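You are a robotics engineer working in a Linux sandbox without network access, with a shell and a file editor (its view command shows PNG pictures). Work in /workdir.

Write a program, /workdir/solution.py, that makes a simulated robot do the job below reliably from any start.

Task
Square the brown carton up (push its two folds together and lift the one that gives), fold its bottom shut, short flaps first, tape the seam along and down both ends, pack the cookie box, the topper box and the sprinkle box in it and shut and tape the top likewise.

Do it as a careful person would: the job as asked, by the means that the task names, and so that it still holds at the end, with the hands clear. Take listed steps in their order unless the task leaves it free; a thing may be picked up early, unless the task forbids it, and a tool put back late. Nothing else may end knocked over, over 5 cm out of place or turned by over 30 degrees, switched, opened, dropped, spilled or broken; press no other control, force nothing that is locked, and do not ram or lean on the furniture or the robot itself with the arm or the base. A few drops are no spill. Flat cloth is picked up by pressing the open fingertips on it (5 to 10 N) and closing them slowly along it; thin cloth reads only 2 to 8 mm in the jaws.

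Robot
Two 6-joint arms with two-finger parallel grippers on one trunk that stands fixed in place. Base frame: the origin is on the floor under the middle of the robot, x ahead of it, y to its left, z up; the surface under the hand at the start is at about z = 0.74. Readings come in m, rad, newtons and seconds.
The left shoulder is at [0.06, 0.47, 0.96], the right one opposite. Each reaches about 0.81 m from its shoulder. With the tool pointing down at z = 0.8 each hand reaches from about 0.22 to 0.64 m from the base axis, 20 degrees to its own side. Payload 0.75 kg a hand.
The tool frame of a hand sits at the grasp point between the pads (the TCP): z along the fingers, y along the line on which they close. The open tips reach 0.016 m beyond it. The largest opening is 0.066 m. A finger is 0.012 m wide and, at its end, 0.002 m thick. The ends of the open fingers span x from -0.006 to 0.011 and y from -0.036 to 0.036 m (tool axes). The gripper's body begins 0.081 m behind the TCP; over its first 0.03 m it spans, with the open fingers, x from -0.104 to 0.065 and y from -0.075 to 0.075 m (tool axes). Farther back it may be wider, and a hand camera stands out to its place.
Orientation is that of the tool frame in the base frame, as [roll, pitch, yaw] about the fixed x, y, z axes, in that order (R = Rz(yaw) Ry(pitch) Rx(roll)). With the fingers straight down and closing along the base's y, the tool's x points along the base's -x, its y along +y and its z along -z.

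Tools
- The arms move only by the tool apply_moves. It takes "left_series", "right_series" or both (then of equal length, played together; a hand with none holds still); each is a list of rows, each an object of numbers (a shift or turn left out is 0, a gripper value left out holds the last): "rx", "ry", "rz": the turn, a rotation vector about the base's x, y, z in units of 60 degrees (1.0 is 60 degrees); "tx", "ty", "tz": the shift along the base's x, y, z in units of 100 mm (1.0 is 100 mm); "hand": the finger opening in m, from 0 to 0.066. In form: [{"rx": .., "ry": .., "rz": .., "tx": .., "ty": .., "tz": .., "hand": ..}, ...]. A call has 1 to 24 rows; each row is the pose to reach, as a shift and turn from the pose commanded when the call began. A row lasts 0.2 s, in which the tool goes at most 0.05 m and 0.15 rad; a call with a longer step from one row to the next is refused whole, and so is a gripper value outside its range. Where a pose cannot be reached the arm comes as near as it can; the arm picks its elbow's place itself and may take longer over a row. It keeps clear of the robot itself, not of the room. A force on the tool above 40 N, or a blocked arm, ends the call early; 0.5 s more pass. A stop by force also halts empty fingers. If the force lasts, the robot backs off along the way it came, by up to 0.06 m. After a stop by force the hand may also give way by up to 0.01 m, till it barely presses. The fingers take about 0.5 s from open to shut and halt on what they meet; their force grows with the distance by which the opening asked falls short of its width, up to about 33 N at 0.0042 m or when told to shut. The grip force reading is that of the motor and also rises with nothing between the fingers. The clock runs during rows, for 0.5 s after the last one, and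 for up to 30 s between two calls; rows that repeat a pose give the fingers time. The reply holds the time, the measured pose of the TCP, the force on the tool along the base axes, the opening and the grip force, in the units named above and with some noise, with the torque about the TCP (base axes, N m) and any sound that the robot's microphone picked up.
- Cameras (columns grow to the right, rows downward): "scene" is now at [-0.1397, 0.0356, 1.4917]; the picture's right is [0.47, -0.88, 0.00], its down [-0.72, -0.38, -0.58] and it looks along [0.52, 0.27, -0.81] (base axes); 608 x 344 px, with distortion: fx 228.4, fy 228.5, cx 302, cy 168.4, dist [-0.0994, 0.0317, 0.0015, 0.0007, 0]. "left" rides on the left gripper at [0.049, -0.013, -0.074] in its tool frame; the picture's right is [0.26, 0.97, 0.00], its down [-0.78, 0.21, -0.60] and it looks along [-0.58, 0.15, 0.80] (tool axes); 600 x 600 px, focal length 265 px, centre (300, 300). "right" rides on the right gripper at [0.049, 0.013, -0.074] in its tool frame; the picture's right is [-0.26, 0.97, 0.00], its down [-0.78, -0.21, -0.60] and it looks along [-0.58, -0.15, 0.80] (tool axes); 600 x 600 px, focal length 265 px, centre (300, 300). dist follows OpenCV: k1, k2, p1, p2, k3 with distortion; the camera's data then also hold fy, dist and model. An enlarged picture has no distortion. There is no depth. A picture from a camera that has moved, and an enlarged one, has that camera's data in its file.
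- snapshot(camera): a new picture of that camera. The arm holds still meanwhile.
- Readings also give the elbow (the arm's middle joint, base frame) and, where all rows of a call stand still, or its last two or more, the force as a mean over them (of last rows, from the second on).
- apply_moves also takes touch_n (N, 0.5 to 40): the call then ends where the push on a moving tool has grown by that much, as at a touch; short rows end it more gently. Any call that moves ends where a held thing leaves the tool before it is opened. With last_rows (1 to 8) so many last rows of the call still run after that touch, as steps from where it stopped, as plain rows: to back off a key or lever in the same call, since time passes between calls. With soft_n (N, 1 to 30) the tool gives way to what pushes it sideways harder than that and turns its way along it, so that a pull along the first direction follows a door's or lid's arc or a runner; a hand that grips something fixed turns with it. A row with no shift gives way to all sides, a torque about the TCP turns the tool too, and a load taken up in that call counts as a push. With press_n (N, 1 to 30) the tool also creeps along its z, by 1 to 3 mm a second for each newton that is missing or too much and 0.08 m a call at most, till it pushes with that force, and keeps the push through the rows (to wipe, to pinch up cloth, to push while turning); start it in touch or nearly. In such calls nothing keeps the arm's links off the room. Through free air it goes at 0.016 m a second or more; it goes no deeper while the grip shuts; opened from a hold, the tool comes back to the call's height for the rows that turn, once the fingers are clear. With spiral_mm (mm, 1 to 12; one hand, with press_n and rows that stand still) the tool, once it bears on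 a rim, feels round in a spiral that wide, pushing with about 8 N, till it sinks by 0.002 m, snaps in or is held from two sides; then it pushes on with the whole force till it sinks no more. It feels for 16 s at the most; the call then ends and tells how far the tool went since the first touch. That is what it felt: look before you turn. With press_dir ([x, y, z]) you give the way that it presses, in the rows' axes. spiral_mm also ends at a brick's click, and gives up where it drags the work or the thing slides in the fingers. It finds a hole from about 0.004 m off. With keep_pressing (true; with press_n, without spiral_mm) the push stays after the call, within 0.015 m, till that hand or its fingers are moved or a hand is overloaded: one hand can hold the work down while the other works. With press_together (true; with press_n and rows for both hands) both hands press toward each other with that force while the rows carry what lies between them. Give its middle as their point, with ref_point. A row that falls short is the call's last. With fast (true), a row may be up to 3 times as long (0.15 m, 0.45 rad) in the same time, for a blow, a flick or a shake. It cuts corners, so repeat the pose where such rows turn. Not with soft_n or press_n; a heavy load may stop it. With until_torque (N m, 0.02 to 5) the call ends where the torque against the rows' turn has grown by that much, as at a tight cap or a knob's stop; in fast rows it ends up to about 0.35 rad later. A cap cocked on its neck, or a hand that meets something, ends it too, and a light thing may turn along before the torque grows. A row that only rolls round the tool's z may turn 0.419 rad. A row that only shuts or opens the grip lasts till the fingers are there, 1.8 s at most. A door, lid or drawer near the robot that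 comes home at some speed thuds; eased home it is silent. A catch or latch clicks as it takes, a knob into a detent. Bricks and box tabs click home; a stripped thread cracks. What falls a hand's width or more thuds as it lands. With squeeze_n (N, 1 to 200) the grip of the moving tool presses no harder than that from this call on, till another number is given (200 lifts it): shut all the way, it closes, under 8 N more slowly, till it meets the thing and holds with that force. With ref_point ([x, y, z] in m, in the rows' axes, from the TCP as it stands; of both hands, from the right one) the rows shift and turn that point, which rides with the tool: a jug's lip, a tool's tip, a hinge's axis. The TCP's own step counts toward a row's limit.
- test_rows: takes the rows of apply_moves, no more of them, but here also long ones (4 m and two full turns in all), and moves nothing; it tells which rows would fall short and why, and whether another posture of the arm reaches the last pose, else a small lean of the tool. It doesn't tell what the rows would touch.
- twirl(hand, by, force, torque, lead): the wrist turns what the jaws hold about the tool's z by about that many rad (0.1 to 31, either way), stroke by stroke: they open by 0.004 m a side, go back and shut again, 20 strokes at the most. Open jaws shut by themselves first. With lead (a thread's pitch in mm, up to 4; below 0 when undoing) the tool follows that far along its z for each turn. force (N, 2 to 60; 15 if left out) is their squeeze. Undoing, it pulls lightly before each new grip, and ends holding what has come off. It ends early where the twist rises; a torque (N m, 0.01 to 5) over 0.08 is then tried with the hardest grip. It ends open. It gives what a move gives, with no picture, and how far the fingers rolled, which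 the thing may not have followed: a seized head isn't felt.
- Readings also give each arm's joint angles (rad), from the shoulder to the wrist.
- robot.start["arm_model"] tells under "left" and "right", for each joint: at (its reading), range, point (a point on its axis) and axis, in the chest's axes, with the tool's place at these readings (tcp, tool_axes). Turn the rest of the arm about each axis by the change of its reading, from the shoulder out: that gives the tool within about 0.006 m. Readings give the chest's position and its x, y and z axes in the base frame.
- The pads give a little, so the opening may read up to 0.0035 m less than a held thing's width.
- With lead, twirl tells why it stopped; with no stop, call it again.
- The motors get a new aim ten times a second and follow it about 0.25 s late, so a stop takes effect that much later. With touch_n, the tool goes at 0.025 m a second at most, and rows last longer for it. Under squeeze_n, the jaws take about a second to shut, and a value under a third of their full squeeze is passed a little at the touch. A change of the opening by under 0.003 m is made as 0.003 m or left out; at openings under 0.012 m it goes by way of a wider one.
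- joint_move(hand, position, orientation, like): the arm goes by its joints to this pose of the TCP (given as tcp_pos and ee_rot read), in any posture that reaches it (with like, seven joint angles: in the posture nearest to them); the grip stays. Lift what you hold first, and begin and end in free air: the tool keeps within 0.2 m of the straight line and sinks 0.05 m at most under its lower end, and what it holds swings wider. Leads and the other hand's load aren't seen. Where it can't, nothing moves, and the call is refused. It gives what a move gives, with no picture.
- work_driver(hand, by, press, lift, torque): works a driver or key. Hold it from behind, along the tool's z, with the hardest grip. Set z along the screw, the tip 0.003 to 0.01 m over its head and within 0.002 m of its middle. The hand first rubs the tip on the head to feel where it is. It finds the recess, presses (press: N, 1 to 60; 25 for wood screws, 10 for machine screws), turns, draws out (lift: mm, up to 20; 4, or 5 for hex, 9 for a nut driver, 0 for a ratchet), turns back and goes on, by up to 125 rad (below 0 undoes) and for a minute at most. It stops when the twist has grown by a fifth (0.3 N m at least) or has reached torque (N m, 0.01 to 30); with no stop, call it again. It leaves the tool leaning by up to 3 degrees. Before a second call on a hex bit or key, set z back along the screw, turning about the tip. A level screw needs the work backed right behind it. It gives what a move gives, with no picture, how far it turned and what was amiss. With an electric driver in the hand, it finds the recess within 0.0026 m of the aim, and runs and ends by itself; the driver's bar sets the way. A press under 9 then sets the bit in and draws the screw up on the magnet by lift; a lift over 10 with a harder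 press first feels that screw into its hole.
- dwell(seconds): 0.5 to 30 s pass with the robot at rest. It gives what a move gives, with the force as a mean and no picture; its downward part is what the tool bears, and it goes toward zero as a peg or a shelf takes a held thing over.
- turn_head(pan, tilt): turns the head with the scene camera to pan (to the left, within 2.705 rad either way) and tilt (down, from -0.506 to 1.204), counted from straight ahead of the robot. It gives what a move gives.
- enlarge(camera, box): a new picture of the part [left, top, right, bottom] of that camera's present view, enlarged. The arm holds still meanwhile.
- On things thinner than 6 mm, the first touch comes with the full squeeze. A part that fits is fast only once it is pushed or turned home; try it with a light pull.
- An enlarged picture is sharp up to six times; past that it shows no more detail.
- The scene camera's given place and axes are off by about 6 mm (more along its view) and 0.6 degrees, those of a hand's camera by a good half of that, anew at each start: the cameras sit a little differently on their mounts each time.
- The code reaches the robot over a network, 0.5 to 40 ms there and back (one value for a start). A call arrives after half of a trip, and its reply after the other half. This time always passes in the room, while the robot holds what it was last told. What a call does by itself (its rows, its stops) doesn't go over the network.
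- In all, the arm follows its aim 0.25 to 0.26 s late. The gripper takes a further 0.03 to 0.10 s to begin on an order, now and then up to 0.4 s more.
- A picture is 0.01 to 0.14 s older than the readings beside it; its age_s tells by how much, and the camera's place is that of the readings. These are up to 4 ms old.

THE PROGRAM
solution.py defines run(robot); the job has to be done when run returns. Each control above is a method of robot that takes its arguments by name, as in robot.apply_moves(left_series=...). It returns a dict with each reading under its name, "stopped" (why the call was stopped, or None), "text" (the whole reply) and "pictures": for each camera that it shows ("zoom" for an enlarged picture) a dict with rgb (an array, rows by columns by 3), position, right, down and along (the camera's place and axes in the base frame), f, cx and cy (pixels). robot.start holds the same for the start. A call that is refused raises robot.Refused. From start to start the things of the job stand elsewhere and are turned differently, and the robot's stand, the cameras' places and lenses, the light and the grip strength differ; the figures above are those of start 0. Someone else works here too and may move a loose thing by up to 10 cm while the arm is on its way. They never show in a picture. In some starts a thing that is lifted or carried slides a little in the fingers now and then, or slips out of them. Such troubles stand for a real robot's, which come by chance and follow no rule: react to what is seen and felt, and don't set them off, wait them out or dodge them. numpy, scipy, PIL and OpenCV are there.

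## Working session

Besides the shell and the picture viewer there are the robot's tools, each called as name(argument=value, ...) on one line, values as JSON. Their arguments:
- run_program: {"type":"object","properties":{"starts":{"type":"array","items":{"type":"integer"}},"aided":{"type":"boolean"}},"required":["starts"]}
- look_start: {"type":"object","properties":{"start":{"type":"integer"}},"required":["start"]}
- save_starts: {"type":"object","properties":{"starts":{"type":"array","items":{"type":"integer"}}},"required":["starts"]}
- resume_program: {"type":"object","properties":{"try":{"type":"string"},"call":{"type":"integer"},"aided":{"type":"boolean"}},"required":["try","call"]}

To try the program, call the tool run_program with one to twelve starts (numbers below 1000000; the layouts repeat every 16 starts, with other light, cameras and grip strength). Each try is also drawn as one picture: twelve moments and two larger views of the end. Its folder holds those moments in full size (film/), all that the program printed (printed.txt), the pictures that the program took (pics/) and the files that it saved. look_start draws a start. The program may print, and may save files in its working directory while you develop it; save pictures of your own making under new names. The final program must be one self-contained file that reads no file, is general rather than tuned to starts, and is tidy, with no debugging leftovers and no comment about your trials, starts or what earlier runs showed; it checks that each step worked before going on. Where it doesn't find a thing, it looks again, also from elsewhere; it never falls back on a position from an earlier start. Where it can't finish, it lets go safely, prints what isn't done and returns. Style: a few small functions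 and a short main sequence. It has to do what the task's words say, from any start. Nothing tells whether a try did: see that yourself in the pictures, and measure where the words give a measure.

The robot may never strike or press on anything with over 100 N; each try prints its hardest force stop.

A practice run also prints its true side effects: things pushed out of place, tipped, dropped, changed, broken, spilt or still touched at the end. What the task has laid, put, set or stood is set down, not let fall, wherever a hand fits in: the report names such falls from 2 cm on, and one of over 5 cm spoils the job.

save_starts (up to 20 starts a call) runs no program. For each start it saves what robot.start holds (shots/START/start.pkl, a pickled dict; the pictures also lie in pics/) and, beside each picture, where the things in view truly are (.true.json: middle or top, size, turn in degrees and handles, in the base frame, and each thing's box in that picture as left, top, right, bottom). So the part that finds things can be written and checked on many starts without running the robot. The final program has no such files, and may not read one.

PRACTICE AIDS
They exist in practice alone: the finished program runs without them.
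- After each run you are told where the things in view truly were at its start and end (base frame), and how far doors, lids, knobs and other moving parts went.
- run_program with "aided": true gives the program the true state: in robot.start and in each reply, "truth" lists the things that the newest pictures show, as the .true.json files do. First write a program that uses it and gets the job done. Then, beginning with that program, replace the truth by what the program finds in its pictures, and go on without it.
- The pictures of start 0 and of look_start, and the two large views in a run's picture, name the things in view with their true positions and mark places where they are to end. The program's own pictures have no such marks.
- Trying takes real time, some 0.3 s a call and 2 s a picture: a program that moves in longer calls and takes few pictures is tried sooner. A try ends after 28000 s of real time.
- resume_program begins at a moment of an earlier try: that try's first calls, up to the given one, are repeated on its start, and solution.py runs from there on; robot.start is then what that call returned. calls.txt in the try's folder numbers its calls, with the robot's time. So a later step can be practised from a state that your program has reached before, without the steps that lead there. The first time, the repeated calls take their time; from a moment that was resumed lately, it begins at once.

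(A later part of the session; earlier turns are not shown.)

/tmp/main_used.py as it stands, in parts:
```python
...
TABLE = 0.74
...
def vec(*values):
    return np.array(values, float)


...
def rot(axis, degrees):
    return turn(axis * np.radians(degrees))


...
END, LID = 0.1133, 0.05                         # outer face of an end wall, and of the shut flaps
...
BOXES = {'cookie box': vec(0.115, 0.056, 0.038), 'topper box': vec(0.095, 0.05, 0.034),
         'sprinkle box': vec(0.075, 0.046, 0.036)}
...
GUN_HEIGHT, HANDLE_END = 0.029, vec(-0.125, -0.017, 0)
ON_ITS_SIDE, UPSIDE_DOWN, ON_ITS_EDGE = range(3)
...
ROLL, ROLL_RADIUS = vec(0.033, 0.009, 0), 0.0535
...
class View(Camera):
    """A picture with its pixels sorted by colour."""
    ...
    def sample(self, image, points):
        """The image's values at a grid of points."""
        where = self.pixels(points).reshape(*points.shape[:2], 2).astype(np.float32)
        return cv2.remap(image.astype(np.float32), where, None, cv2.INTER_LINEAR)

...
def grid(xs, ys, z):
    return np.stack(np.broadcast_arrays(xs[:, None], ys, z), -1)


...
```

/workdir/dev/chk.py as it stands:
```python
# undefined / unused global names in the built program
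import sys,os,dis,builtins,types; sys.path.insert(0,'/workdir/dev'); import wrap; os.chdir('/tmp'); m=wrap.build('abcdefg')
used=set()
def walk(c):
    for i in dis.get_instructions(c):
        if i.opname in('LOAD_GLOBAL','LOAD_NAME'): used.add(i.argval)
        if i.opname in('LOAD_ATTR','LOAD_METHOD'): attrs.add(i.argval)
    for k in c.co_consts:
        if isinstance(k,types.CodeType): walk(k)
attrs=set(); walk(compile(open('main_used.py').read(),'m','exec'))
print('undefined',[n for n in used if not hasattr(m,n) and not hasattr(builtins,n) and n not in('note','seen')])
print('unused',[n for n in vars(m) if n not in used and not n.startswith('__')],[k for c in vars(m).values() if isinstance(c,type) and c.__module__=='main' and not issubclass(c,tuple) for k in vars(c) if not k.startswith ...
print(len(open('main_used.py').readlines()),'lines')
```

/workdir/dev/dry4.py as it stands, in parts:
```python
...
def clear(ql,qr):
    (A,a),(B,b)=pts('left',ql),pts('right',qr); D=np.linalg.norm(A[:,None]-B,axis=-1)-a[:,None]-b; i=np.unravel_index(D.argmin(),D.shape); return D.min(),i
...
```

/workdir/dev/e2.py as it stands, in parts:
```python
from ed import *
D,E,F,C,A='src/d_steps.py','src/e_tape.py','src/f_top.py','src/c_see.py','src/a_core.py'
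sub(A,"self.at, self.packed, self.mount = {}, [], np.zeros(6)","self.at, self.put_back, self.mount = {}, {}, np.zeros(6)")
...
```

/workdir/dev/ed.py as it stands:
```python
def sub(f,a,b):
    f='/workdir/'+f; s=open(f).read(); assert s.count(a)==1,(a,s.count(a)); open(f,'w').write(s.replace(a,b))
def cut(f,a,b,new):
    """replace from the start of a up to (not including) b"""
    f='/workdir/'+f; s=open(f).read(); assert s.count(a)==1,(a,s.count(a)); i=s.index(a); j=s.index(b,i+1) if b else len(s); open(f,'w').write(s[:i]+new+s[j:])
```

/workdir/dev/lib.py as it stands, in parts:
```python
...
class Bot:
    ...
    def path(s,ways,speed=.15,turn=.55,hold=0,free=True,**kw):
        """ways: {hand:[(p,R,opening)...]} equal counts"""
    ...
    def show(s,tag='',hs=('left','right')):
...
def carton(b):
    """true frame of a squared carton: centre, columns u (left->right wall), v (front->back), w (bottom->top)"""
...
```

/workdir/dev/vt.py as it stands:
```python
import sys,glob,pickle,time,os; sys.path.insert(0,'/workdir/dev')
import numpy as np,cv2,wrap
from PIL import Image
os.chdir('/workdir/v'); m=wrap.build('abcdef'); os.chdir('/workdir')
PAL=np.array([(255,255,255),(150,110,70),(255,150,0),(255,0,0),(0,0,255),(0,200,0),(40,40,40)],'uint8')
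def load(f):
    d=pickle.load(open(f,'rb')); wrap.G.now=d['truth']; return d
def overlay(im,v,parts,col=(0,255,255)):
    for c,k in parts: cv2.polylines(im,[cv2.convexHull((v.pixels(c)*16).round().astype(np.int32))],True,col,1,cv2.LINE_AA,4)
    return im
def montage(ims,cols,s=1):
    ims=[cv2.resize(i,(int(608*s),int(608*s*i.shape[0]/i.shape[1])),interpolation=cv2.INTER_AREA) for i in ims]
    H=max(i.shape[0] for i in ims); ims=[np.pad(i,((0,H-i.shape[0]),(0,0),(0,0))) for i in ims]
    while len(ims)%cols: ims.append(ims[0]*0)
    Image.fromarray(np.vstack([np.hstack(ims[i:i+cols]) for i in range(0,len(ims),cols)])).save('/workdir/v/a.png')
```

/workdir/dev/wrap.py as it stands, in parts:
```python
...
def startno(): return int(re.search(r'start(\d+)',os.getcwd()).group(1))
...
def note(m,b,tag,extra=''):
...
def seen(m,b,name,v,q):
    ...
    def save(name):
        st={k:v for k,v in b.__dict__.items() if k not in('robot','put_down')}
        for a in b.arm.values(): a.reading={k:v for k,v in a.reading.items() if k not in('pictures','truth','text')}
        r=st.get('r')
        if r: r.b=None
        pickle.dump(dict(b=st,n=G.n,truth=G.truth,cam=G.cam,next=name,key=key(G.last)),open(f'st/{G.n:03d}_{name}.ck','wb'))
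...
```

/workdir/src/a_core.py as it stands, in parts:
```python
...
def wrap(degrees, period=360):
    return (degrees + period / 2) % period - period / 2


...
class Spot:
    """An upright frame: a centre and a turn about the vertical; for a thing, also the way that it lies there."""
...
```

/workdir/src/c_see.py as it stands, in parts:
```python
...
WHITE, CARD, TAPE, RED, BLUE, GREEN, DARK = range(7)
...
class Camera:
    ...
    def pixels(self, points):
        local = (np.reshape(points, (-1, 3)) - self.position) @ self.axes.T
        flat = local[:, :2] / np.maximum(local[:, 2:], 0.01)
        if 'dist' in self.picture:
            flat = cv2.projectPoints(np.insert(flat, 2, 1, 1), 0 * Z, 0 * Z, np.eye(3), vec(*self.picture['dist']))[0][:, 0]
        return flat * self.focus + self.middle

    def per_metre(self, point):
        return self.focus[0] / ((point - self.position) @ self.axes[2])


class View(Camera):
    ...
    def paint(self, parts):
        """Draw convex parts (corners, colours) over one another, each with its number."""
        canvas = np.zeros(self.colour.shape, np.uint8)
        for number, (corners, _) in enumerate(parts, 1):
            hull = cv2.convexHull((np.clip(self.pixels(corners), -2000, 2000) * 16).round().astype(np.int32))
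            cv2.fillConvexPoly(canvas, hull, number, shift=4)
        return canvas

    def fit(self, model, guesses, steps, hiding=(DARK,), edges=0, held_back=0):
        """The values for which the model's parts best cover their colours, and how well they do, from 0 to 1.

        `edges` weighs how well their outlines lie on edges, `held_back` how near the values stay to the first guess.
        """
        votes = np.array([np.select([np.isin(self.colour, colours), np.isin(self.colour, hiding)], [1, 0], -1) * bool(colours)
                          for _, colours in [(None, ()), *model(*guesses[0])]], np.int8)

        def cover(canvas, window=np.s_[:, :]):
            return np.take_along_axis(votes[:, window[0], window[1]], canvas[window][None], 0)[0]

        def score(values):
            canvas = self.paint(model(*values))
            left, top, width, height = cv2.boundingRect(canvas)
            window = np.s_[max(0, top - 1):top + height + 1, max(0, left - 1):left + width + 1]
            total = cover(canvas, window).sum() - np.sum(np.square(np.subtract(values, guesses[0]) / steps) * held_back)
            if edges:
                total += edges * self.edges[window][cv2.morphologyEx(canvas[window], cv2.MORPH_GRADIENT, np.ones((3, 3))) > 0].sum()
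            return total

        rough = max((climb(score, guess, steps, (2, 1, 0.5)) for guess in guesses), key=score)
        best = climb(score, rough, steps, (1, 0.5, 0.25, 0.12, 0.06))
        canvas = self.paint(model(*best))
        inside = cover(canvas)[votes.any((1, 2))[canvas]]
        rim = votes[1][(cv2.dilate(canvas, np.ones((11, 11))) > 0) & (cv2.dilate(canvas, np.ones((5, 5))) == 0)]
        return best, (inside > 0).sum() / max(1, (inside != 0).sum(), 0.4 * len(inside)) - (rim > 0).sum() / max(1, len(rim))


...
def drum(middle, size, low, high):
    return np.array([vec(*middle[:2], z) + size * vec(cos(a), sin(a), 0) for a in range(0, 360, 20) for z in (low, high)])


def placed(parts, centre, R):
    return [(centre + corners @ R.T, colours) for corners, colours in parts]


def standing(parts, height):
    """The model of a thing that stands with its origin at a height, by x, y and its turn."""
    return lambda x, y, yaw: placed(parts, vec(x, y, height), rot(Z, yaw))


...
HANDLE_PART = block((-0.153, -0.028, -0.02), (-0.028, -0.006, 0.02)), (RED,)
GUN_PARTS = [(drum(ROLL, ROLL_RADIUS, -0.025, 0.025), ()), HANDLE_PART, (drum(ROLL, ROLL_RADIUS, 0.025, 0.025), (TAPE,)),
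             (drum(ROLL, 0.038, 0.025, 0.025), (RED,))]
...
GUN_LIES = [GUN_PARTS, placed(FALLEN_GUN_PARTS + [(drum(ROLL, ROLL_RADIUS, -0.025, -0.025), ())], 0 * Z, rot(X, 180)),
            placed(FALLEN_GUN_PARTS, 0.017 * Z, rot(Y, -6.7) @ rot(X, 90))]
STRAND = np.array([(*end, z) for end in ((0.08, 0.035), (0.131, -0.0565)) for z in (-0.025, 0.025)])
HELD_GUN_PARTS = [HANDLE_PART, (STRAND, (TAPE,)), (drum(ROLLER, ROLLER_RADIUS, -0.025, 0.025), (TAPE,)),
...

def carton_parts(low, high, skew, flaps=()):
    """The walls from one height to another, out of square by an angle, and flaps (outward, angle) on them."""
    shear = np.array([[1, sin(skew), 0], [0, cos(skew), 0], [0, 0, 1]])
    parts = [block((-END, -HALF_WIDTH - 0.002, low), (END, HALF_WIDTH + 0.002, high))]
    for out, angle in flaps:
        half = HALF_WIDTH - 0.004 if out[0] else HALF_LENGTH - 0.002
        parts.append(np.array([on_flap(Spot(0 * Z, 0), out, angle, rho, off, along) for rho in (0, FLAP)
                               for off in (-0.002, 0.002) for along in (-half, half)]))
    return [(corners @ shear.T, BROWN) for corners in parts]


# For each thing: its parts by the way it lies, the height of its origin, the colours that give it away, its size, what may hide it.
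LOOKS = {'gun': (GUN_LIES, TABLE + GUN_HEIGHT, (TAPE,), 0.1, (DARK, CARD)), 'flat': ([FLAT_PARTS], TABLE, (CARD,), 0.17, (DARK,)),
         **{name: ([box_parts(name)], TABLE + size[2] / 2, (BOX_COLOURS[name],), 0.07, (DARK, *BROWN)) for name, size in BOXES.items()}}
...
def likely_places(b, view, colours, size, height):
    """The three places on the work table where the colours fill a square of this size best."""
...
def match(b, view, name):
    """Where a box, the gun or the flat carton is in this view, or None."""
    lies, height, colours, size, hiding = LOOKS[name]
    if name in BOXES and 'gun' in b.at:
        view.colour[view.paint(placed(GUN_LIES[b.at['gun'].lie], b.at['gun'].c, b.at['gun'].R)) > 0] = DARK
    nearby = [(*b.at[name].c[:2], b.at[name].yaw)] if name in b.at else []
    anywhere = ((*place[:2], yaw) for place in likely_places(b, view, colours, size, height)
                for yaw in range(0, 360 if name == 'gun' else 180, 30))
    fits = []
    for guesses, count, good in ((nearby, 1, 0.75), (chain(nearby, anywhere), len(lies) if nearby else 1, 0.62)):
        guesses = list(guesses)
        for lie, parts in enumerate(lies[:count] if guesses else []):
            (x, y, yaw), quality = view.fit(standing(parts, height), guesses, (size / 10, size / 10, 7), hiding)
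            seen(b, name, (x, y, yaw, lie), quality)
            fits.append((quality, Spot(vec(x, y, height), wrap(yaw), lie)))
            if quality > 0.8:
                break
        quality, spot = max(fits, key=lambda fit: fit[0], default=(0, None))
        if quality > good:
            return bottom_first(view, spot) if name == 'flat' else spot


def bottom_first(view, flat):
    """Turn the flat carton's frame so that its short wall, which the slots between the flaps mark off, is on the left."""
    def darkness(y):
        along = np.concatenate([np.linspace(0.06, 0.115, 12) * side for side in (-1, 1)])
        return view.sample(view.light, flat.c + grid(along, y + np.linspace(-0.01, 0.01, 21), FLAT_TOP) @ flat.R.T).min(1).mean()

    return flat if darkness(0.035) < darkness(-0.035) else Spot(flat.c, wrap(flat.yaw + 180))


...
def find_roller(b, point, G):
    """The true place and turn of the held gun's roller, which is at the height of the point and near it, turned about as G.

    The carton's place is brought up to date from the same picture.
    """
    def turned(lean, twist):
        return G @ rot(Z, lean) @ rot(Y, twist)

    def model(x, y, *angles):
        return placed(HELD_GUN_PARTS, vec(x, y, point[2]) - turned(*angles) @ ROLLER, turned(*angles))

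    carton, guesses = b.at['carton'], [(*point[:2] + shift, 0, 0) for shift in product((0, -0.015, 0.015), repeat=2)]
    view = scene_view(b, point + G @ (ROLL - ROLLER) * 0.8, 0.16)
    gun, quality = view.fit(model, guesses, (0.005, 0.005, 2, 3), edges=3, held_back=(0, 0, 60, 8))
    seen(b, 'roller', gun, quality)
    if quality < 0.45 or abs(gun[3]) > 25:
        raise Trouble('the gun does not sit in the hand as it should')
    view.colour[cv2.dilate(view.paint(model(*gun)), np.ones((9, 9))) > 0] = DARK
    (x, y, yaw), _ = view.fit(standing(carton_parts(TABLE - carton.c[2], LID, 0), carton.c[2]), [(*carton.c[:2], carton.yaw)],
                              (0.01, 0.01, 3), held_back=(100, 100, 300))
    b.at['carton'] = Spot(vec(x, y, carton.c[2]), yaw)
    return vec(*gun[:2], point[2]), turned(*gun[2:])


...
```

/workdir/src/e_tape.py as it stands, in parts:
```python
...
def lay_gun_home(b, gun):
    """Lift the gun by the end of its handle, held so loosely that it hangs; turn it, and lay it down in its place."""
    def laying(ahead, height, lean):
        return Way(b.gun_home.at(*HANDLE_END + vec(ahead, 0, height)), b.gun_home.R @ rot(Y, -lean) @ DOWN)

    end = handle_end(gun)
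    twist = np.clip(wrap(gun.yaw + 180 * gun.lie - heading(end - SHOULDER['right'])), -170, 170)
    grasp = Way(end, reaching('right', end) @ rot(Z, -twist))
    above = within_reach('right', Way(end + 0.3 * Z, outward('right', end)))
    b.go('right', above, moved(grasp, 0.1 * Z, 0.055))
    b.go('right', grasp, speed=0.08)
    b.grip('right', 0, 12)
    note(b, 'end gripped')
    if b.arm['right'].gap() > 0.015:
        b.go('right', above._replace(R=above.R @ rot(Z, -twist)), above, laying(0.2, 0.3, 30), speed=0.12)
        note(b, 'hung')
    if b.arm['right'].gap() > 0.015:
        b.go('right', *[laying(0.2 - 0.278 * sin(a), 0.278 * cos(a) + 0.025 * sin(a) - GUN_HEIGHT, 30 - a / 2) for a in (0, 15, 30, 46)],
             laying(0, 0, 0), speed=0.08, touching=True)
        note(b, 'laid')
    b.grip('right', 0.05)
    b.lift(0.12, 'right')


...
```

```bash
cd /workdir; for s in 39 43 45 40; do echo == $s; grep -vE 'calibr|roll@|tip@|flat|cookie|topper|sprink' runs/068_start$s/log.txt | sed -E 's/Bw178 |lw2 |c=\[[^]]*\] y-?[0-9]+ t[0-9]+//g' | cut -c1-170 | head -42; done
```

```text
== 39
== survey call 0 t=0 rt=1
 see[17] gun [539 -261]26 q0.90 err[-1 12]-1.1
== flip call 21 t=28 rt=90
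 see[22] gun [540 -261]26 q0.93 err[0 11]-1.1
[26 40s] end gripped:  r[0 0 2]w23 
[28 50s] hung:  r[0 1 5]w22 
[30 58s] laid:  r[-4 -1 -11]w22 
** 34 flipped ([0.551, -0.301, 0.767], 25.0, 176) home [ 0.539 -0.261] 26
== tidy call 34 t=63 rt=203
 see[35] gun [526 -254]27 q0.44 err[-2 53]2.2
 see[35] gun [807 -20]209 q0.86 err[351 146]-175.8
  ?? 36 right wrist 0.589 [ 0.708 -0.088  0.925]
  !! 36 None {'right hand out of reach, approached as far as the arm can': 'row 17 (row 17: joint 2 at its end (1 is at the shoulder); short by 0.038 m and 0.0 rad)'}
Trouble: a hand does not reach its place
[36 68s] trouble:  r[0 0 0]w0 
  ?? 38 right wrist 0.589 [ 0.719 -0.075  0.981]
 see[42] gun [772 -6]-180 q0.13 err[325 174]155.0
 see[42] gun [463 -207]-47 q0.00 err[-40 123]-72.2
 see[42] gun [849 -62]-185B q0.60 err[371 91]149.7
 see[42] gun [1287 164]411E q0.00 err[864 110]26.0
 see[43] gun [782 45]-176 q0.12 err[355 216]158.6
 see[43] gun [767 -465]347 q0.00 err[126 -240]-37.6
 see[43] gun [552 -291]24B q0.63 err[5 9]-1.1
 see[43] gun [769 -486]145E q0.02 err[120 -260]120.3
[47 92s] end gripped:  r[0 0 1]w23 
[49 102s] hung:  r[-1 4 6]w22 
[51 110s] laid:  r[-3 1 -10]w22 
 see[55] gun [534 -263]24 q0.93 err[-1 11]-1.0
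** 56 tidied True ([0.539, -0.273, 0.769], 25.0, 0) home [ 0.539 -0.261] 26
== drop0 call 56 t=115 rt=361
 see[57] gun [533 -264]24 q0.94 err[-1 11]-1.3
 see[61] gun [533 -264]24 q0.95 err[-1 11]-1.3
[63 125s] gun gripped:  r[0 0 1]w21 
[64 129s] reared:  r[-3 3 2]w20 
** 70 dropped 1.38 None home [ 0.539 -0.261] 26
== tidy0 call 70 t=142 rt=433
 see[71] gun [557 -164]-16 q0.33 err[10 -50]51.0
 see[71] gun [503 37]117 q0.86 err[-196 -21]-176.3
[74 152s] end gripped: Bt1  r[-8 -6 -19]w32 
[76 160s] hung: Bt1  r[4 8 16]w22 
  !! 77 stopped in row 24 (right hand): the force on the tool passed its limit at 42 N (the readings are from after the stop); t {}
Trouble: stopped in row 24 (right hand): the force on the tool passed its limit at 42 N (the readings are from after the stop); the commanded pose is now the measured one
== 43
== survey call 0 t=0 rt=0
 see[17] gun [447 -321]9 q0.89 err[-5 1]-1.0
== flip call 21 t=28 rt=85
[26 40s] end gripped:  r[0 0 1]w22 
[28 50s] hung:  r[-1 -2 2]w22 
[30 58s] laid:  r[-1 -1 -5]w22 
** 34 flipped ([0.453, -0.353, 0.767], 10.0, 176) home [ 0.447 -0.321] 9
== tidy call 34 t=62 rt=186
 see[35] gun [441 -315]10 q0.40 err[-5 39]-0.3
 see[35] gun [237 -372]185 q0.70 err[-216 19]175.2
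 see[35] gun [454 -353]8B q0.58 err[1 0]-2.0
 see[35] gun [873 -187]37E q0.00 err[443 90]27.4
[39 77s] end gripped:  r[1 0 2]w22 
[41 87s] hung:  r[-1 0 2]w22 
  !! 42 stopped in row 23 (right hand): the force on the tool passed its limit at 43 N (the readings are from after the stop); t {}
Trouble: stopped in row 23 (right hand): the force on the tool passed its limit at 43 N (the readings are from after the stop); the commanded pose is now the measured one
[42 92s] trouble:  r[0 0 0]w47 
 see[49] gun [158 -339]-234 q0.41 err[-173 -35]-179.3
 see[49] gun [202 -521]183 q0.41 err[2 -102]-121.8
 see[49] gun [210 -532]206B q0.64 err[16 -102]-99.2
 see[49] gun [220 -492]172E q0.29 err[-12 -71]-133.1
  !! 50 None {'heard': 'thud, thud'}
  !! 51 stopped in row 7 (right hand): the force on the tool passed its limit at 77 N (the readings are from after the stop); th {}
Trouble: stopped in row 7 (right hand): the force on the tool passed its limit at 77 N (the readings are from after the stop); the commanded pose is now the measured one
[51 106s] trouble: r[0 0 0]w55 
 see[58] gun [277 -541]-161 q0.56 err[60 -53]-103.8
  !! 60 None {'right hand out of reach, approached as far as the arm can': "row 2 (row 2: the arm would meet the robot's body; short by 0.015 m and 0.0 rad)"}
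  !! 61 None {'right hand out of reach, approached as far as the arm can': "row 1 (row 1: the arm would meet the robot's body; short by 0.026 m and 0.017 rad)"}
Trouble: a hand does not reach its place
[61 120s] trouble:  r[0 0 0]w55 
  !! 70 None {'right hand out of reach, approached as far as the arm can': "row 2 (row 2: the arm would meet the robot's body; short by 0.015 m and 0.0 rad)"}
  !! 71 None {'right hand out of reach, approached as far as the arm can': "row 1 (row 1: the arm would meet the robot's body; short by 0.025 m and 0.017 rad)"}
Trouble: a hand does not reach its place
[71 132s] trouble:  r[0 0 0]w55 
  !! 80 None {'right hand out of reach, approached as far as the arm can': "row 2 (row 2: the arm would meet the robot's body; short by 0.015 m and 0.0 rad)"}
  !! 81 None {'right hand out of reach, approached as far as the arm can': "row 1 (row 1: the arm would meet the robot's body; short by 0.026 m and 0.017 rad)"}
Trouble: a hand does not reach its place
[81 145s] trouble:  r[0 0 0]w55 
** 82 tidied False ([0.289, -0.461, 0.769], -57.0, 0) home [ 0.447 -0.321] 9
FAILED tidy Trouble('x') ['tidy:10']
[82 145s] fail:  r[0 0 0]w55 
== 45
== survey call 0 t=0 rt=1
 see[17] gun [415 -208]-1 q0.89 err[3 0]-0.8
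== flip call 21 t=29 rt=84
[26 40s] end gripped: rw2  r[1 1 1]w22 
[28 50s] hung:  r[-1 -3 4]w22 
[30 58s] laid: rw2  r[1 -1 -6]w22 
** 34 flipped ([0.408, -0.243, 0.767], -1.0, 176) home [ 0.415 -0.208] -1
== tidy call 34 t=63 rt=188
 see[35] gun [400 -213]-5 q0.30 err[-8 30]-4.5
 see[35] gun [166 -460]211 q0.00 err[-238 -221]-148.4
 see[35] gun [219 -194]174B q0.82 err[-190 45]174.9
[38 74s] end gripped: rw2  r[2 1 3]w23 
[40 82s] hung:  r[0 0 5]w22 
[42 89s] laid: rw2  r[2 1 -1]w22 
 see[46] gun [166 -232]176 q0.40 err[-192 11]176.5
 see[46] gun [166 -232]176 q0.40 err[-192 11]176.5
 see[46] gun [168 -198]176B q0.80 err[-190 45]176.3
[49 104s] end gripped: rw2  r[2 1 2]w23 
[51 111s] hung: rw2  r[2 -2 4]w22 
[53 118s] laid: rw2  r[2 1 -3]w22 
 see[57] gun [166 -231]175 q0.40 err[-193 10]176.0
 see[57] gun [166 -231]175 q0.40 err[-193 10]176.0
 see[57] gun [169 -197]175B q0.80 err[-191 44]176.1
[60 134s] end gripped: rw2  r[2 2 1]w23 
[62 141s] hung:  r[-1 -2 2]w22 
[64 148s] laid: rw2  r[-21 4 -15]w37 
 see[68] gun [139 -266]210 q0.38 err[41 127]76.8
[71 164s] end gripped:  r[1 0 2]w22 
[73 172s] hung:  r[-2 1 5]w22 
  !! 74 stopped in row 20 (right hand): the held thing left the tool; the commanded pose is now the measured one {}
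Trouble: stopped in row 20 (right hand): the held thing left the tool; the commanded pose is now the measured one
[74 177s] trouble: rw2  r[0 0 0]w0 
 see[80] gun [58 -226]134 q0.00 err[-349 69]128.5
 see[80] gun [502 -228]75 q0.97 err[91 21]69.0
[83 191s] end gripped: r[2 1 2]w10 
 see[87] gun [446 -259]104 q0.55 err[33 -4]98.3
 see[87] gun [430 -330]25 q0.60 err[9 -73]19.2
 see[87] gun [533 -293]54B q0.62 err[116 -47]47.8
 see[87] gun [435 -285]132E q0.47 err[19 -29]125.8
 see[88] gun [458 -290]88 q0.51 err[42 -36]82.3
 see[88] gun [448 -258]104 q0.54 err[34 -4]97.8
 see[88] gun [534 -292]55B q0.66 err[117 -47]48.7
== 40
== survey call 0 t=0 rt=0
 see[17] gun [449 -318]9 q0.89 err[-2 3]-0.6
== drop0 call 21 t=28 rt=84
[28 37s] gun gripped:  r[1 0 0]w22 
[29 40s] reared:  r[1 1 3]w22 
** 35 dropped 1.66 ([0.511, -0.256, 0.769], -35.0, 0) home [ 0.449 -0.318] 9
== tidy0 call 35 t=53 rt=161
 see[36] gun [510 -258]-34 q0.93 err[0 -3]0.7
[39 62s] end gripped:  r[1 1 2]w22 
[41 70s] hung:  r[-2 4 9]w22 
[43 77s] laid:  r[2 1 -5]w23 
 see[47] gun [537 -318]4 q0.40 err[86 -2]-2.0
** 48 tidied True ([0.451, -0.325, 0.769], 6.0, 0) home [ 0.449 -0.318] 9
== drop1 call 48 t=81 rt=255
[55 92s] gun gripped:  r[0 0 1]w22 
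[56 95s] reared:  r[0 1 3]w22 
** 62 dropped 1.62 ([0.518, -0.291, 0.769], -30.0, 0) home [ 0.449 -0.318] 9
== tidy1 call 62 t=108 rt=330
 see[63] gun [517 -292]-29 q0.95 err[0 -1]1.0
[66 116s] end gripped:  r[3 0 4]w22 
[68 123s] hung:  r[1 4 9]w22 
[70 130s] laid:  r[1 1 -6]w22 
 see[74] gun [543 -319]-26 q0.22 err[88 -8]-33.1
** 75 tidied True ([0.455, -0.322, 0.769], 7.0, 0) home [ 0.449 -0.318] 9
== drop2 call 75 t=134 rt=398
[82 145s] gun gripped:  r[0 1 1]w22 
[83 148s] reared:  r[2 -2 4]w22 
** 89 dropped 1.93 ([0.57, -0.298, 0.769], -51.0, 0) home [ 0.449 -0.318] 9
== tidy2 call 89 t=161 rt=462
 see[90] gun [487 -267]-26 q0.23 err[-77 -45]24.5
[93 171s] end gripped:  r[2 0 3]w22 
[95 179s] hung:  r[0 3 9]w22 
[97 186s] laid:  r[0 2 -5]w23 
 see[101] gun [541 -319]-23 q0.23 err[87 -5]-29.8
** 102 tidied True ([0.454, -0.324, 0.769], 7.0, 0) home [ 0.449 -0.318] 9
stop before end call 102
```

```bash
cd /workdir; cat > /tmp/t.py <<'E'
import sys; sys.path.insert(0,'/workdir/dev')
from vt import *
ims=[]
for f in ['43/see/035','39/see/035','39/see/043','39/see/071','45/see/035']:
    f=glob.glob('runs/068_start'+f+'*')[0]
    d=load(f); v=m.View(d['pic'],d['mount']['scene']); t=d['truth'].get('red tape gun'); print(f,t and (t['centre'],t['yaw'],t.get('tilt')))
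    ims+= [d['pic']['rgb'].copy(),PAL[v.colour]]
montage(ims,2,.8)
E
python /tmp/t.py
```

```text
runs/068_start43/see/035_tidy_z.pkl ([0.453, -0.353, 0.767], 10.0, 176)
runs/068_start39/see/035_tidy_z.pkl ([0.551, -0.301, 0.767], 25.0, 176)
runs/068_start39/see/043_tidy_z.pkl ([0.551, -0.301, 0.767], 25.0, 176)
runs/068_start39/see/071_tidy0_z.pkl None
runs/068_start45/see/035_tidy_z.pkl ([0.408, -0.243, 0.767], -1.0, 176)
```

View /workdir/v/a.png

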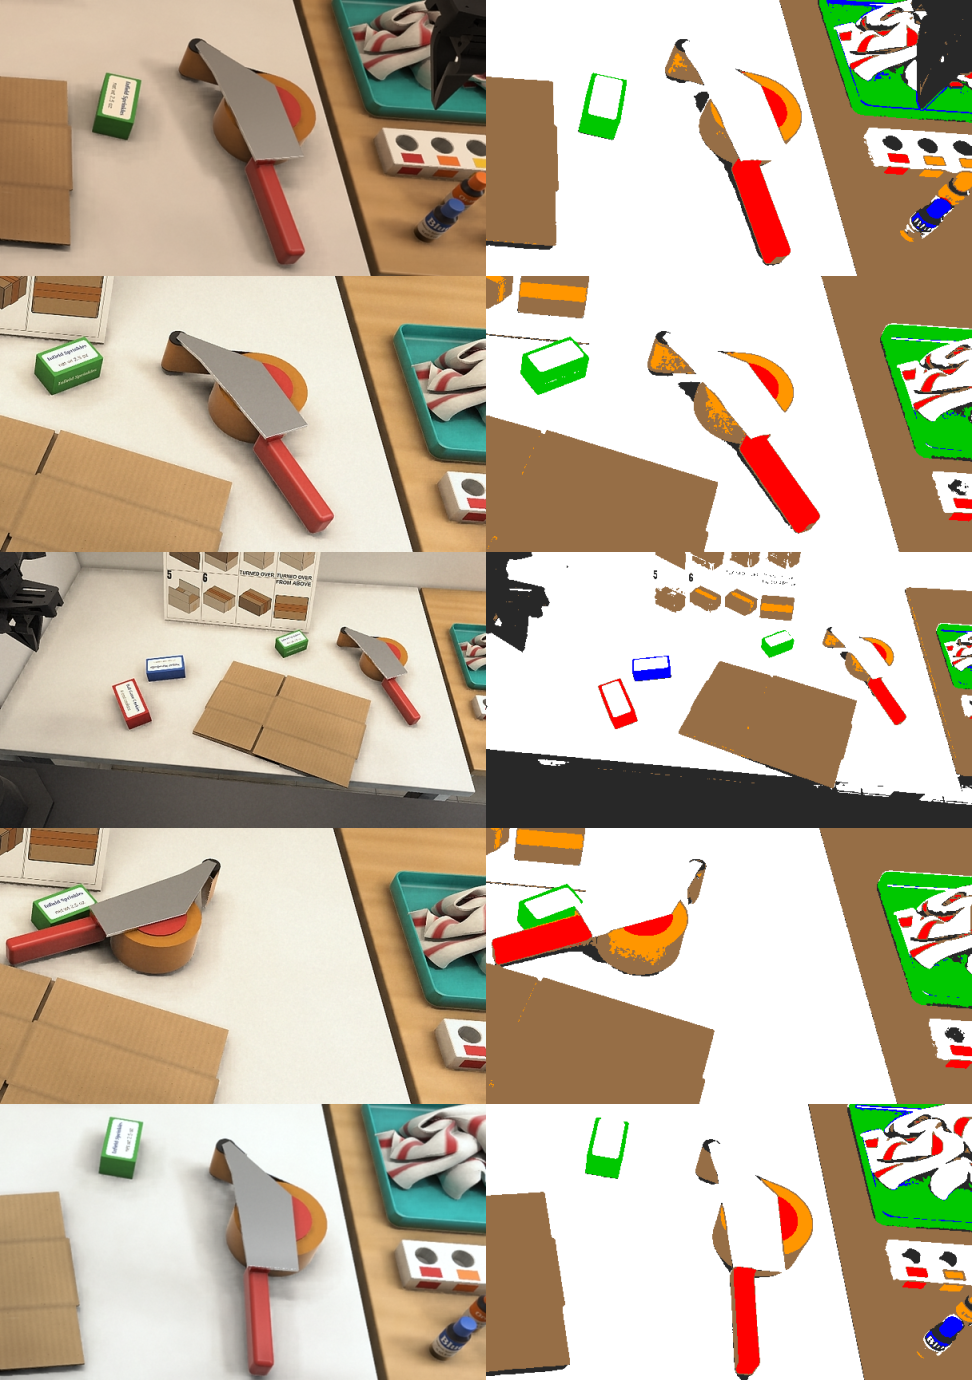

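```bash
cd /workdir; cat > /tmp/t.py <<'E'
import sys; sys.path.insert(0,'/workdir/dev')
from vt import *
ims=[]
for f in ['43/see/035','39/see/035','45/see/035']:
    f=glob.glob('runs/068_start'+f+'*')[0]
    d=load(f); v=m.View(d['pic'],d['mount']['scene']); t=d['truth'].get('red tape gun')
    s=m.Spot(t['centre'],t['yaw'])
    xs=np.arange(-.17,.17,.0005); ys=np.arange(-.09,.09,.0005)
    P=s.c+m.grid(xs,ys,.028)@s.R.T
    im=np.stack([v.sample(d['pic']['rgb'][...,k],P) for k in range(3)],-1).astype('uint8').transpose(1,0,2)[::-1].copy()
    for x in range(-16,17,2): cv2.line(im,(int((x/100+.17)*2000),0),(int((x/100+.17)*2000),360),(0,0,255) if x else (0,255,0),1)
    for y in range(-8,9,2): cv2.line(im,(0,int((.09-y/100)*2000)),(680,int((.09-y/100)*2000)),(0,0,255) if y else (0,255,0),1)
    ims.append(im)
Image.fromarray(np.vstack(ims)).save('v/a.png')
E
python /tmp/t.py
```

```text
(no output)
```

View /workdir/v/a.png

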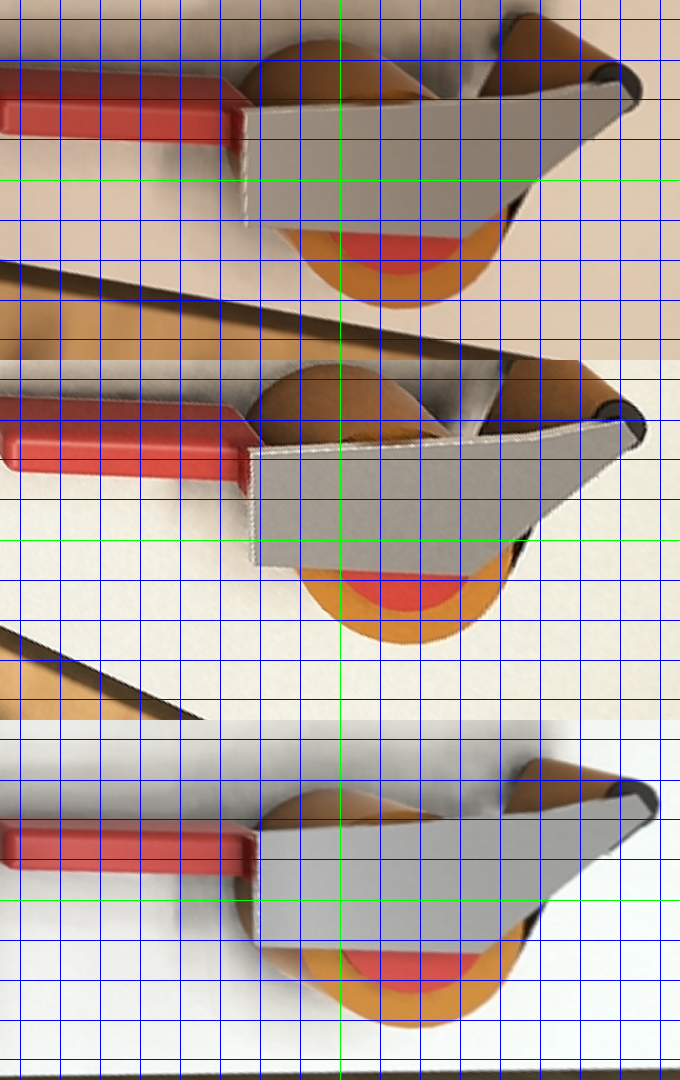

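```bash
cd /workdir/dev; cat > /tmp/e.py <<'E'
from ed import *
cut('src/c_see.py','    nearby = [(*b.at[name]','def bottom_first','''
    def model(x, y, yaw, lie):
        return standing(lies[round(lie)], height)(x, y, yaw)

    nearby = [(*b.at[name].c[:2], b.at[name].yaw, b.at[name].lie)] if name in b.at else []
    anywhere = ((*place[:2], yaw, lie) for place in likely_places(b, view, colours, size, height)
                for yaw in range(0, 360 if name == 'gun' else 180, 30) for lie in range(len(lies) if nearby else 1))
    for guesses, good in ((nearby, 0.75), (chain(nearby, anywhere), 0.62)):
        if guesses := list(guesses):
            (x, y, yaw, lie), quality = view.fit(model, guesses, (size / 10, size / 10, 7, 1e-9), hiding)
            seen(b, name, (x, y, yaw, round(lie)), quality)
            spot = Spot(vec(x, y, height), wrap(yaw), round(lie))
            if quality > good and view.shows(spot.at(0.03, 0)):
                return bottom_first(view, spot) if name == 'flat' else spot


''')
sub('src/c_see.py','''    def per_metre(self, point):''','''    def shows(self, point):
        return np.all(np.abs(self.pixels(point) / self.size - 0.5) < 0.5)

    def per_metre(self, point):''')
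cut('src/c_see.py','GUN_PARTS = [(drum(ROLL, ROLL_RADIUS, -0.025, 0.025), ()), HANDLE','STRAND =','''PLATE = np.array([(-0.044, -0.036, 0.028), (-0.044, 0.022, 0.028), (0.066, 0.028, 0.028), (0.148, -0.04, 0.028), (0.144, -0.051, 0.028)])
''')
sub('src/c_see.py','''def carton_parts(low''','''def gun_parts(lie):
    """The gun as seen from above. Upside down, a plate hides most of the roll; on its edge, the red hub does not show."""
    parts = [(drum(ROLL, ROLL_RADIUS, -0.025, 0.025), (TAPE,)), HANDLE_PART, (drum(ROLL, ROLL_RADIUS, 0.025, 0.025), (TAPE,)),
             (drum(ROLL, 0.038, 0.025, 0.025) * (lie != ON_ITS_EDGE), (RED,)), (PLATE * (lie == UPSIDE_DOWN), ())]
    return placed(parts, 0.017 * Z * (lie == ON_ITS_EDGE), (np.eye(3), np.diag([1, -1, 1]), rot(Y, -6.7) @ rot(X, 90))[lie])


def carton_parts(low''')
sub('src/c_see.py',"LOOKS = {'gun': (GUN_LIES, TABLE + GUN_HEIGHT, (TAPE,), 0.1, (DARK, CARD)), 'flat'","LOOKS = {'gun': (list(map(gun_parts, range(3))), TABLE + GUN_HEIGHT, (TAPE,), 0.1, (DARK, CARD)),\n         'flat'")
sub('src/c_see.py',"placed(GUN_LIES[b.at['gun'].lie], ","placed(gun_parts(b.at['gun'].lie), ")
sub('src/e_tape.py',"""        note(b, 'laid')
""","""        note(b, 'laid')
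        b.at['gun'] = b.gun_home
""")
E
PYTHONPATH=. python /tmp/e.py; cd ..; python dev/chk.py
cat > /tmp/t.py <<'E'
import sys; sys.path.insert(0,'/workdir/dev')
from vt import *
import types
from multiprocessing import Pool
def one(f):
    d=load(f); t=d['truth'].get('red tape gun')
    if '_z' not in f or not t or t['centre'][2]>.79: return
    if 'gun' not in d['at'] and '017' not in f: return
    v=m.View(d['pic'],d['mount']['scene']); log=[]
    m.seen=lambda b,n,val,q: log.append((val[3],round(q,2)))
    if not v.shows(np.array(t['centre'])): return
    out=[]
    for at in ([{'gun':m.Spot(*d['at']['gun'],lie=l)} for l in (0,1,2)] if 'gun' in d['at'] else [{}]):
        b=types.SimpleNamespace(at=at,right_end=-.5 if not at else min(t['centre'][1],-.33)-.11); log.clear(); t0=time.time()
        s=m.match(b,v,'gun')
        out.append('%s %s %.0fs'%(s and '%d e%s%.0f'%(s.lie,np.round((s.c-t['centre'])[:2]@s.R[:2,:2]*1000).astype(int),m.wrap(s.yaw-t['yaw'])),log[:],time.time()-t0))
    return f[5:].replace('/see','')+' tilt%s '%t.get('tilt')+' | '.join(out)
F=[glob.glob('runs/068_start'+f+'*')[0] for f in ['43/see/035','39/see/035','39/see/043','39/see/042','45/see/035','45/see/046','40/see/036','40/see/047','40/see/090','39/see/055','39/see/061']]+glob.glob('runs/066_start41/see/5[01][0156]*')
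with Pool(6) as p:
    for r in p.map(one,F):
        if r: print(r.replace('np.float64',''))
E
nproc; python /tmp/t.py
```

```text
undefined []
unused ['JOINT_RANGE', 'run'] []
1760 lines
2
068_start43/035_tidy_z.pkl tilt176 1 e[-4 -1]-2 [(0, (0.31)), (1, (0.86))] 18s | 1 e[-4  0]-2 [(1, (0.87))] 0s | 1 e[-4 -1]-2 [(2, (0.31)), (1, (0.86))] 17s
068_start39/035_tidy_z.pkl tilt176 1 e[ 0 11]-1 [(0, (0.43)), (1, (0.85))] 18s | 1 e[ 0 11]-1 [(1, (0.85))] 0s | 1 e[ 0 11]-1 [(2, (0.37)), (1, (0.85))] 17s
068_start39/043_tidy_z.pkl tilt176 1 e[ 0 12]0 [(0, (0.26)), (1, (0.77))] 12s | 1 e[ 0 12]0 [(1, (0.46)), (1, (0.77))] 12s | 1 e[ 0 12]0 [(2, (0.2)), (1, (0.77))] 12s
068_start45/035_tidy_z.pkl tilt176 1 e[ 4 -1]-0 [(0, (0.24)), (1, (0.82))] 19s | 1 e[ 4 -1]-1 [(1, (0.82))] 0s | 1 e[ 4 -1]-0 [(2, (0.34)), (1, (0.82))] 19s
068_start45/046_tidy_z.pkl tilt176 1 e[4 0]-1 [(0, (0.34)), (1, (0.8))] 10s | 1 e[4 0]-1 [(1, (0.62)), (1, (0.8))] 9s | 1 e[4 0]-1 [(2, (0.39)), (1, (0.8))] 9s
068_start40/036_tidy0_z.pkl tilt0 0 e[ 1 -2]1 [(0, (0.92))] 0s | 0 e[ 1 -2]1 [(1, (0.72)), (0, (0.92))] 16s | 0 e[ 1 -2]1 [(2, (0.47)), (0, (0.92))] 16s
068_start40/047_tidy0_z.pkl tilt0 0 e[-11  18]-35 [(0, (0.75))] 0s | 0 e[0 1]-1 [(1, (0.48)), (0, (0.94))] 20s | 0 e[0 1]-1 [(2, (0.58)), (0, (0.94))] 15s
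068_start40/090_tidy2_z.pkl tilt0 0 e[ 2 -2]1 [(0, (0.1)), (0, (0.88))] 14s | 0 e[ 2 -2]1 [(1, (0.71)), (0, (0.88))] 12s | 0 e[ 2 -2]1 [(2, (0.5)), (0, (0.88))] 7s
068_start39/055_tidy_z.pkl tilt0 0 e[-1 10]-1 [(0, (0.94))] 0s | 1 e[ 5 15]21 [(1, (0.84))] 1s | 0 e[ 0 10]-2 [(2, (0.63)), (0, (0.94))] 16s
068_start39/061_drop0_z.pkl tilt0 0 e[-1 10]-2 [(0, (0.95))] 0s | 1 e[ 5 15]20 [(1, (0.88))] 1s | 0 e[-1 10]-2 [(2, (0.64)), (0, (0.95))] 17s
066_start41/506_tape2_z.pkl tilt90 2 e[-237   40]-66 [(0, (0.46)), (2, (0.89))] 17s | 2 e[-237   40]-66 [(1, (0.69)), (2, (0.89))] 11s | 2 e[2 0]3 [(2, (0.83))] 0s
066_start41/515_tape2_z.pkl tilt90 2 e[-238   28]-70 [(0, (0.46)), (2, (0.91))] 15s | 2 e[-238   28]-70 [(1, (0.7)), (2, (0.91))] 10s | 2 e[2 0]3 [(2, (0.83))] 0s
```

```bash
cd /workdir/dev; cat > /tmp/e.py <<'E'
from ed import *
sub('src/c_see.py','''    if name in BOXES and 'gun' in b.at:
        view.colour[view.paint(placed(gun_parts(b.at['gun'].lie), b.at['gun'].c, b.at['gun'].R)) > 0] = DARK
''','''    if name in BOXES and (gun := b.at.get('gun')):
        view.hide(placed(gun_parts(gun.lie), gun.c, gun.R))
    if name == 'gun' and (carton := b.at.get('carton')):
        view.hide(placed(carton_parts(-LID, LID, 0), carton.c, carton.R))
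''')
sub('src/c_see.py',"    view.colour[cv2.dilate(view.paint(model(*gun)), np.ones((9, 9))) > 0] = DARK\n","    view.hide(model(*gun))\n")
sub('src/c_see.py','''    def fit(self, model''','''    def hide(self, parts):
        self.colour[cv2.dilate(self.paint(parts), np.ones((9, 9))) > 0] = DARK

    def fit(self, model''')
cut('src/c_see.py','    nearby = [(*b.at[name]','        if guesses := list','''    known = b.at.get(name)
    kinds = range(len(lies) if known else 1)
    nearby = [(*known.c[:2], known.yaw + yaw, lie) for yaw in (0, -30, 30) for lie in kinds] if known else []
    anywhere = ((*place[:2], yaw, lie) for place in likely_places(b, view, colours, size, height)
                for yaw in range(0, 360 if name == 'gun' else 180, 30) for lie in kinds)
    for guesses, good in ((nearby, 0.78), (chain(nearby, anywhere), 0.62)):
''')
E
PYTHONPATH=. python /tmp/e.py; cd ..; python dev/chk.py
cat > /tmp/t.py <<'E'
import sys; sys.path.insert(0,'/workdir/dev')
from vt import *
import types
from multiprocessing import Pool
def one(f):
    d=load(f); t=d['truth'].get('red tape gun')
    if '066_start41' in f: t=dict(centre=[0.485, -0.297, 0.786],yaw=-37,tilt=90)
    if '_z' not in f or not t or t['centre'][2]>.79: return
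    if 'gun' not in d['at'] and '017' not in f: return
    v=m.View(d['pic'],d['mount']['scene']); log=[]
    m.seen=lambda b,n,val,q: log.append((val[3],round(q,2)))
    if not v.shows(np.array(t['centre'])): return
    at={k:m.Spot(*x) for k,x in d['at'].items()}
    b=types.SimpleNamespace(at=at,right_end=-.5 if not at else min(t['centre'][1],-.33)-.11); t0=time.time()
    s=m.match(b,v,'gun')
    return f[5:].replace('/see','')+' tilt%s '%t.get('tilt')+'%s %s %.0fs'%(s and '%d e%s%.0f'%(s.lie,np.round((s.c-t['centre'])[:2]@s.R[:2,:2]*1000).astype(int),m.wrap(s.yaw-t['yaw'])),log[:],time.time()-t0)
if sys.argv[1]=='a':
  F=[glob.glob('runs/068_start'+f+'*')[0] for f in ['43/see/035','39/see/035','39/see/043','39/see/042','45/see/035','45/see/046','40/see/036','40/see/047','40/see/090','39/see/055','39/see/061']]+glob.glob('runs/066_start41/see/5[01][0156]*')+glob.glob('runs/062_start34/see/*gun*')
else:
  F=sorted(glob.glob('runs/06[26]_start*/see/017*')+glob.glob('runs/066_start*/see/*_gun*'))
with Pool(2) as p:
    for r in p.map(one,F):
        if r: print(r.replace('np.float64',''))
E
python /tmp/t.py a; python /tmp/t.py b
```

```text
undefined []
unused ['JOINT_RANGE', 'run'] []
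1767 lines
068_start43/035_tidy_z.pkl tilt176 1 e[-3  0]-2 [(1, (0.86))] 1s
068_start39/035_tidy_z.pkl tilt176 1 e[ 0 11]-1 [(1, (0.85))] 1s
068_start39/043_tidy_z.pkl tilt176 1 e[ 0 12]0 [(1, (0.46)), (1, (0.77))] 4s
068_start45/035_tidy_z.pkl tilt176 1 e[ 4 -1]-1 [(1, (0.82))] 1s
068_start45/046_tidy_z.pkl tilt176 1 e[4 0]-1 [(0, (0.34)), (1, (0.8))] 4s
068_start40/036_tidy0_z.pkl tilt0 0 e[ 1 -2]1 [(0, (0.92))] 1s
068_start40/047_tidy0_z.pkl tilt0 0 e[0 0]-1 [(0, (0.94))] 1s
068_start40/090_tidy2_z.pkl tilt0 0 e[ 2 -2]1 [(1, (0.71)), (0, (0.88))] 6s
068_start39/055_tidy_z.pkl tilt0 0 e[-1 11]-1 [(0, (0.94))] 1s
068_start39/061_drop0_z.pkl tilt0 0 e[-1 10]-2 [(0, (0.95))] 1s
066_start41/506_tape2_z.pkl tilt90 2 e[2 0]3 [(2, (0.83))] 1s
066_start41/515_tape2_z.pkl tilt90 2 e[2 0]3 [(2, (0.83))] 1s
066_start41/500_tape2_z.pkl tilt90 2 e[ 3 -5]2 [(2, (0.86))] 1s
066_start41/501_tape2_z.pkl tilt90 2 e[ 3 -5]1 [(2, (0.85))] 0s
066_start41/510_tape2_z.pkl tilt90 2 e[ 2 -3]2 [(2, (0.85))] 0s
062_start34/202_gun_z.pkl tilt3 0 e[2 4]-2 [(0, (0.84))] 0s
062_start34/189_gun_z.pkl tilt3 0 e[1 5]-2 [(0, (0.83))] 0s
062_start22/017_survey_z.pkl tilt0 0 e[10  0]-3 [(0, (0.89))] 1s
062_start24/017_survey_z.pkl tilt0 0 e[ 1 -1]-0 [(0, (0.89))] 1s
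062_start26/017_survey_z.pkl tilt0 0 e[6 4]-1 [(0, (0.88))] 1s
062_start31/017_survey_z.pkl tilt0 0 e[5 4]0 [(0, (0.9))] 1s
062_start32/017_survey_z.pkl tilt0 0 e[0 1]-2 [(0, (0.9))] 1s
062_start33/017_survey_z.pkl tilt0 0 e[ 1 -4]-1 [(0, (0.91))] 1s
062_start34/017_survey_z.pkl tilt0 0 e[2 1]-0 [(0, (0.88))] 1s
062_start35/017_survey_z.pkl tilt0 0 e[-2  8]0 [(0, (0.9))] 1s
062_start36/017_survey_z.pkl tilt0 0 e[-3  1]-3 [(0, (0.89))] 1s
062_start37/017_survey_z.pkl tilt0 0 e[15  1]0 [(0, (0.88))] 1s
062_start39/017_survey_z.pkl tilt0 0 e[0 9]-1 [(0, (0.91))] 1s
062_start43/017_survey_z.pkl tilt0 0 e[-3  0]-2 [(0, (0.9))] 1s
066_start22/017_survey_z.pkl tilt0 0 e[10 -1]-1 [(0, (0.89))] 1s
066_start22/178_gun_z.pkl tilt0 0 e[12  0]-1 [(0, (0.91))] 1s
066_start24/017_survey_z.pkl tilt0 0 e[1 0]-1 [(0, (0.88))] 1s
066_start24/227_gun_z.pkl tilt0 0 e[ 1 -1]-1 [(0, (0.93))] 1s
066_start29/175_gun_z.pkl tilt0 0 e[-3 -1]-2 [(0, (0.91))] 1s
066_start29/490_gun2_z.pkl tilt0 0 e[-4 -1]-1 [(0, (0.91))] 1s
066_start32/017_survey_z.pkl tilt0 0 e[0 0]-1 [(0, (0.9))] 1s
066_start32/217_gun_z.pkl tilt0 0 e[0 0]-1 [(0, (0.94))] 1s
066_start32/413_gun2_z.pkl tilt0 0 e[1 0]-3 [(0, (0.94))] 1s
066_start39/017_survey_z.pkl tilt0 0 e[-2 10]-2 [(0, (0.92))] 1s
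066_start39/185_gun_z.pkl tilt0 0 e[-1  9]0 [(0, (0.94))] 1s
066_start41/017_survey_z.pkl tilt90 0 e[-31 -28]40 [(0, (0.9))] 1s
066_start41/174_gun_z.pkl tilt90 0 e[-27 -36]39 [(0, (0.94))] 1s
066_start43/017_survey_z.pkl tilt0 0 e[-6  1]-2 [(0, (0.88))] 1s
066_start43/167_gun_z.pkl tilt0 0 e[-4  0]-1 [(0, (0.93))] 1s
066_start43/371_gun2_z.pkl tilt0 0 e[-4  1]-2 [(0, (0.93))] 1s
066_start44/017_survey_z.pkl tilt0 0 e[8 3]-1 [(0, (0.89))] 1s
066_start44/173_gun_z.pkl tilt0 0 e[8 3]0 [(0, (0.92))] 1s
066_start44/592_gun2_z.pkl tilt0 0 e[9 4]-1 [(0, (0.91))] 1s
```

```bash
cd /workdir; cat > dev/sol_mix.py <<'E'
import sys; sys.path.insert(0,'/workdir/dev')
import wrap,warnings
warnings.filterwarnings('ignore')
DROP=(55,59)
def run(robot):
    import sol_main,sol_drop
    (sol_drop if wrap.startno() in DROP else sol_main).run(robot)
E
cp dev/sol_mix.py solution.py; rm -rf src_068; cp -r src src_068
```

```text
(no output)
```

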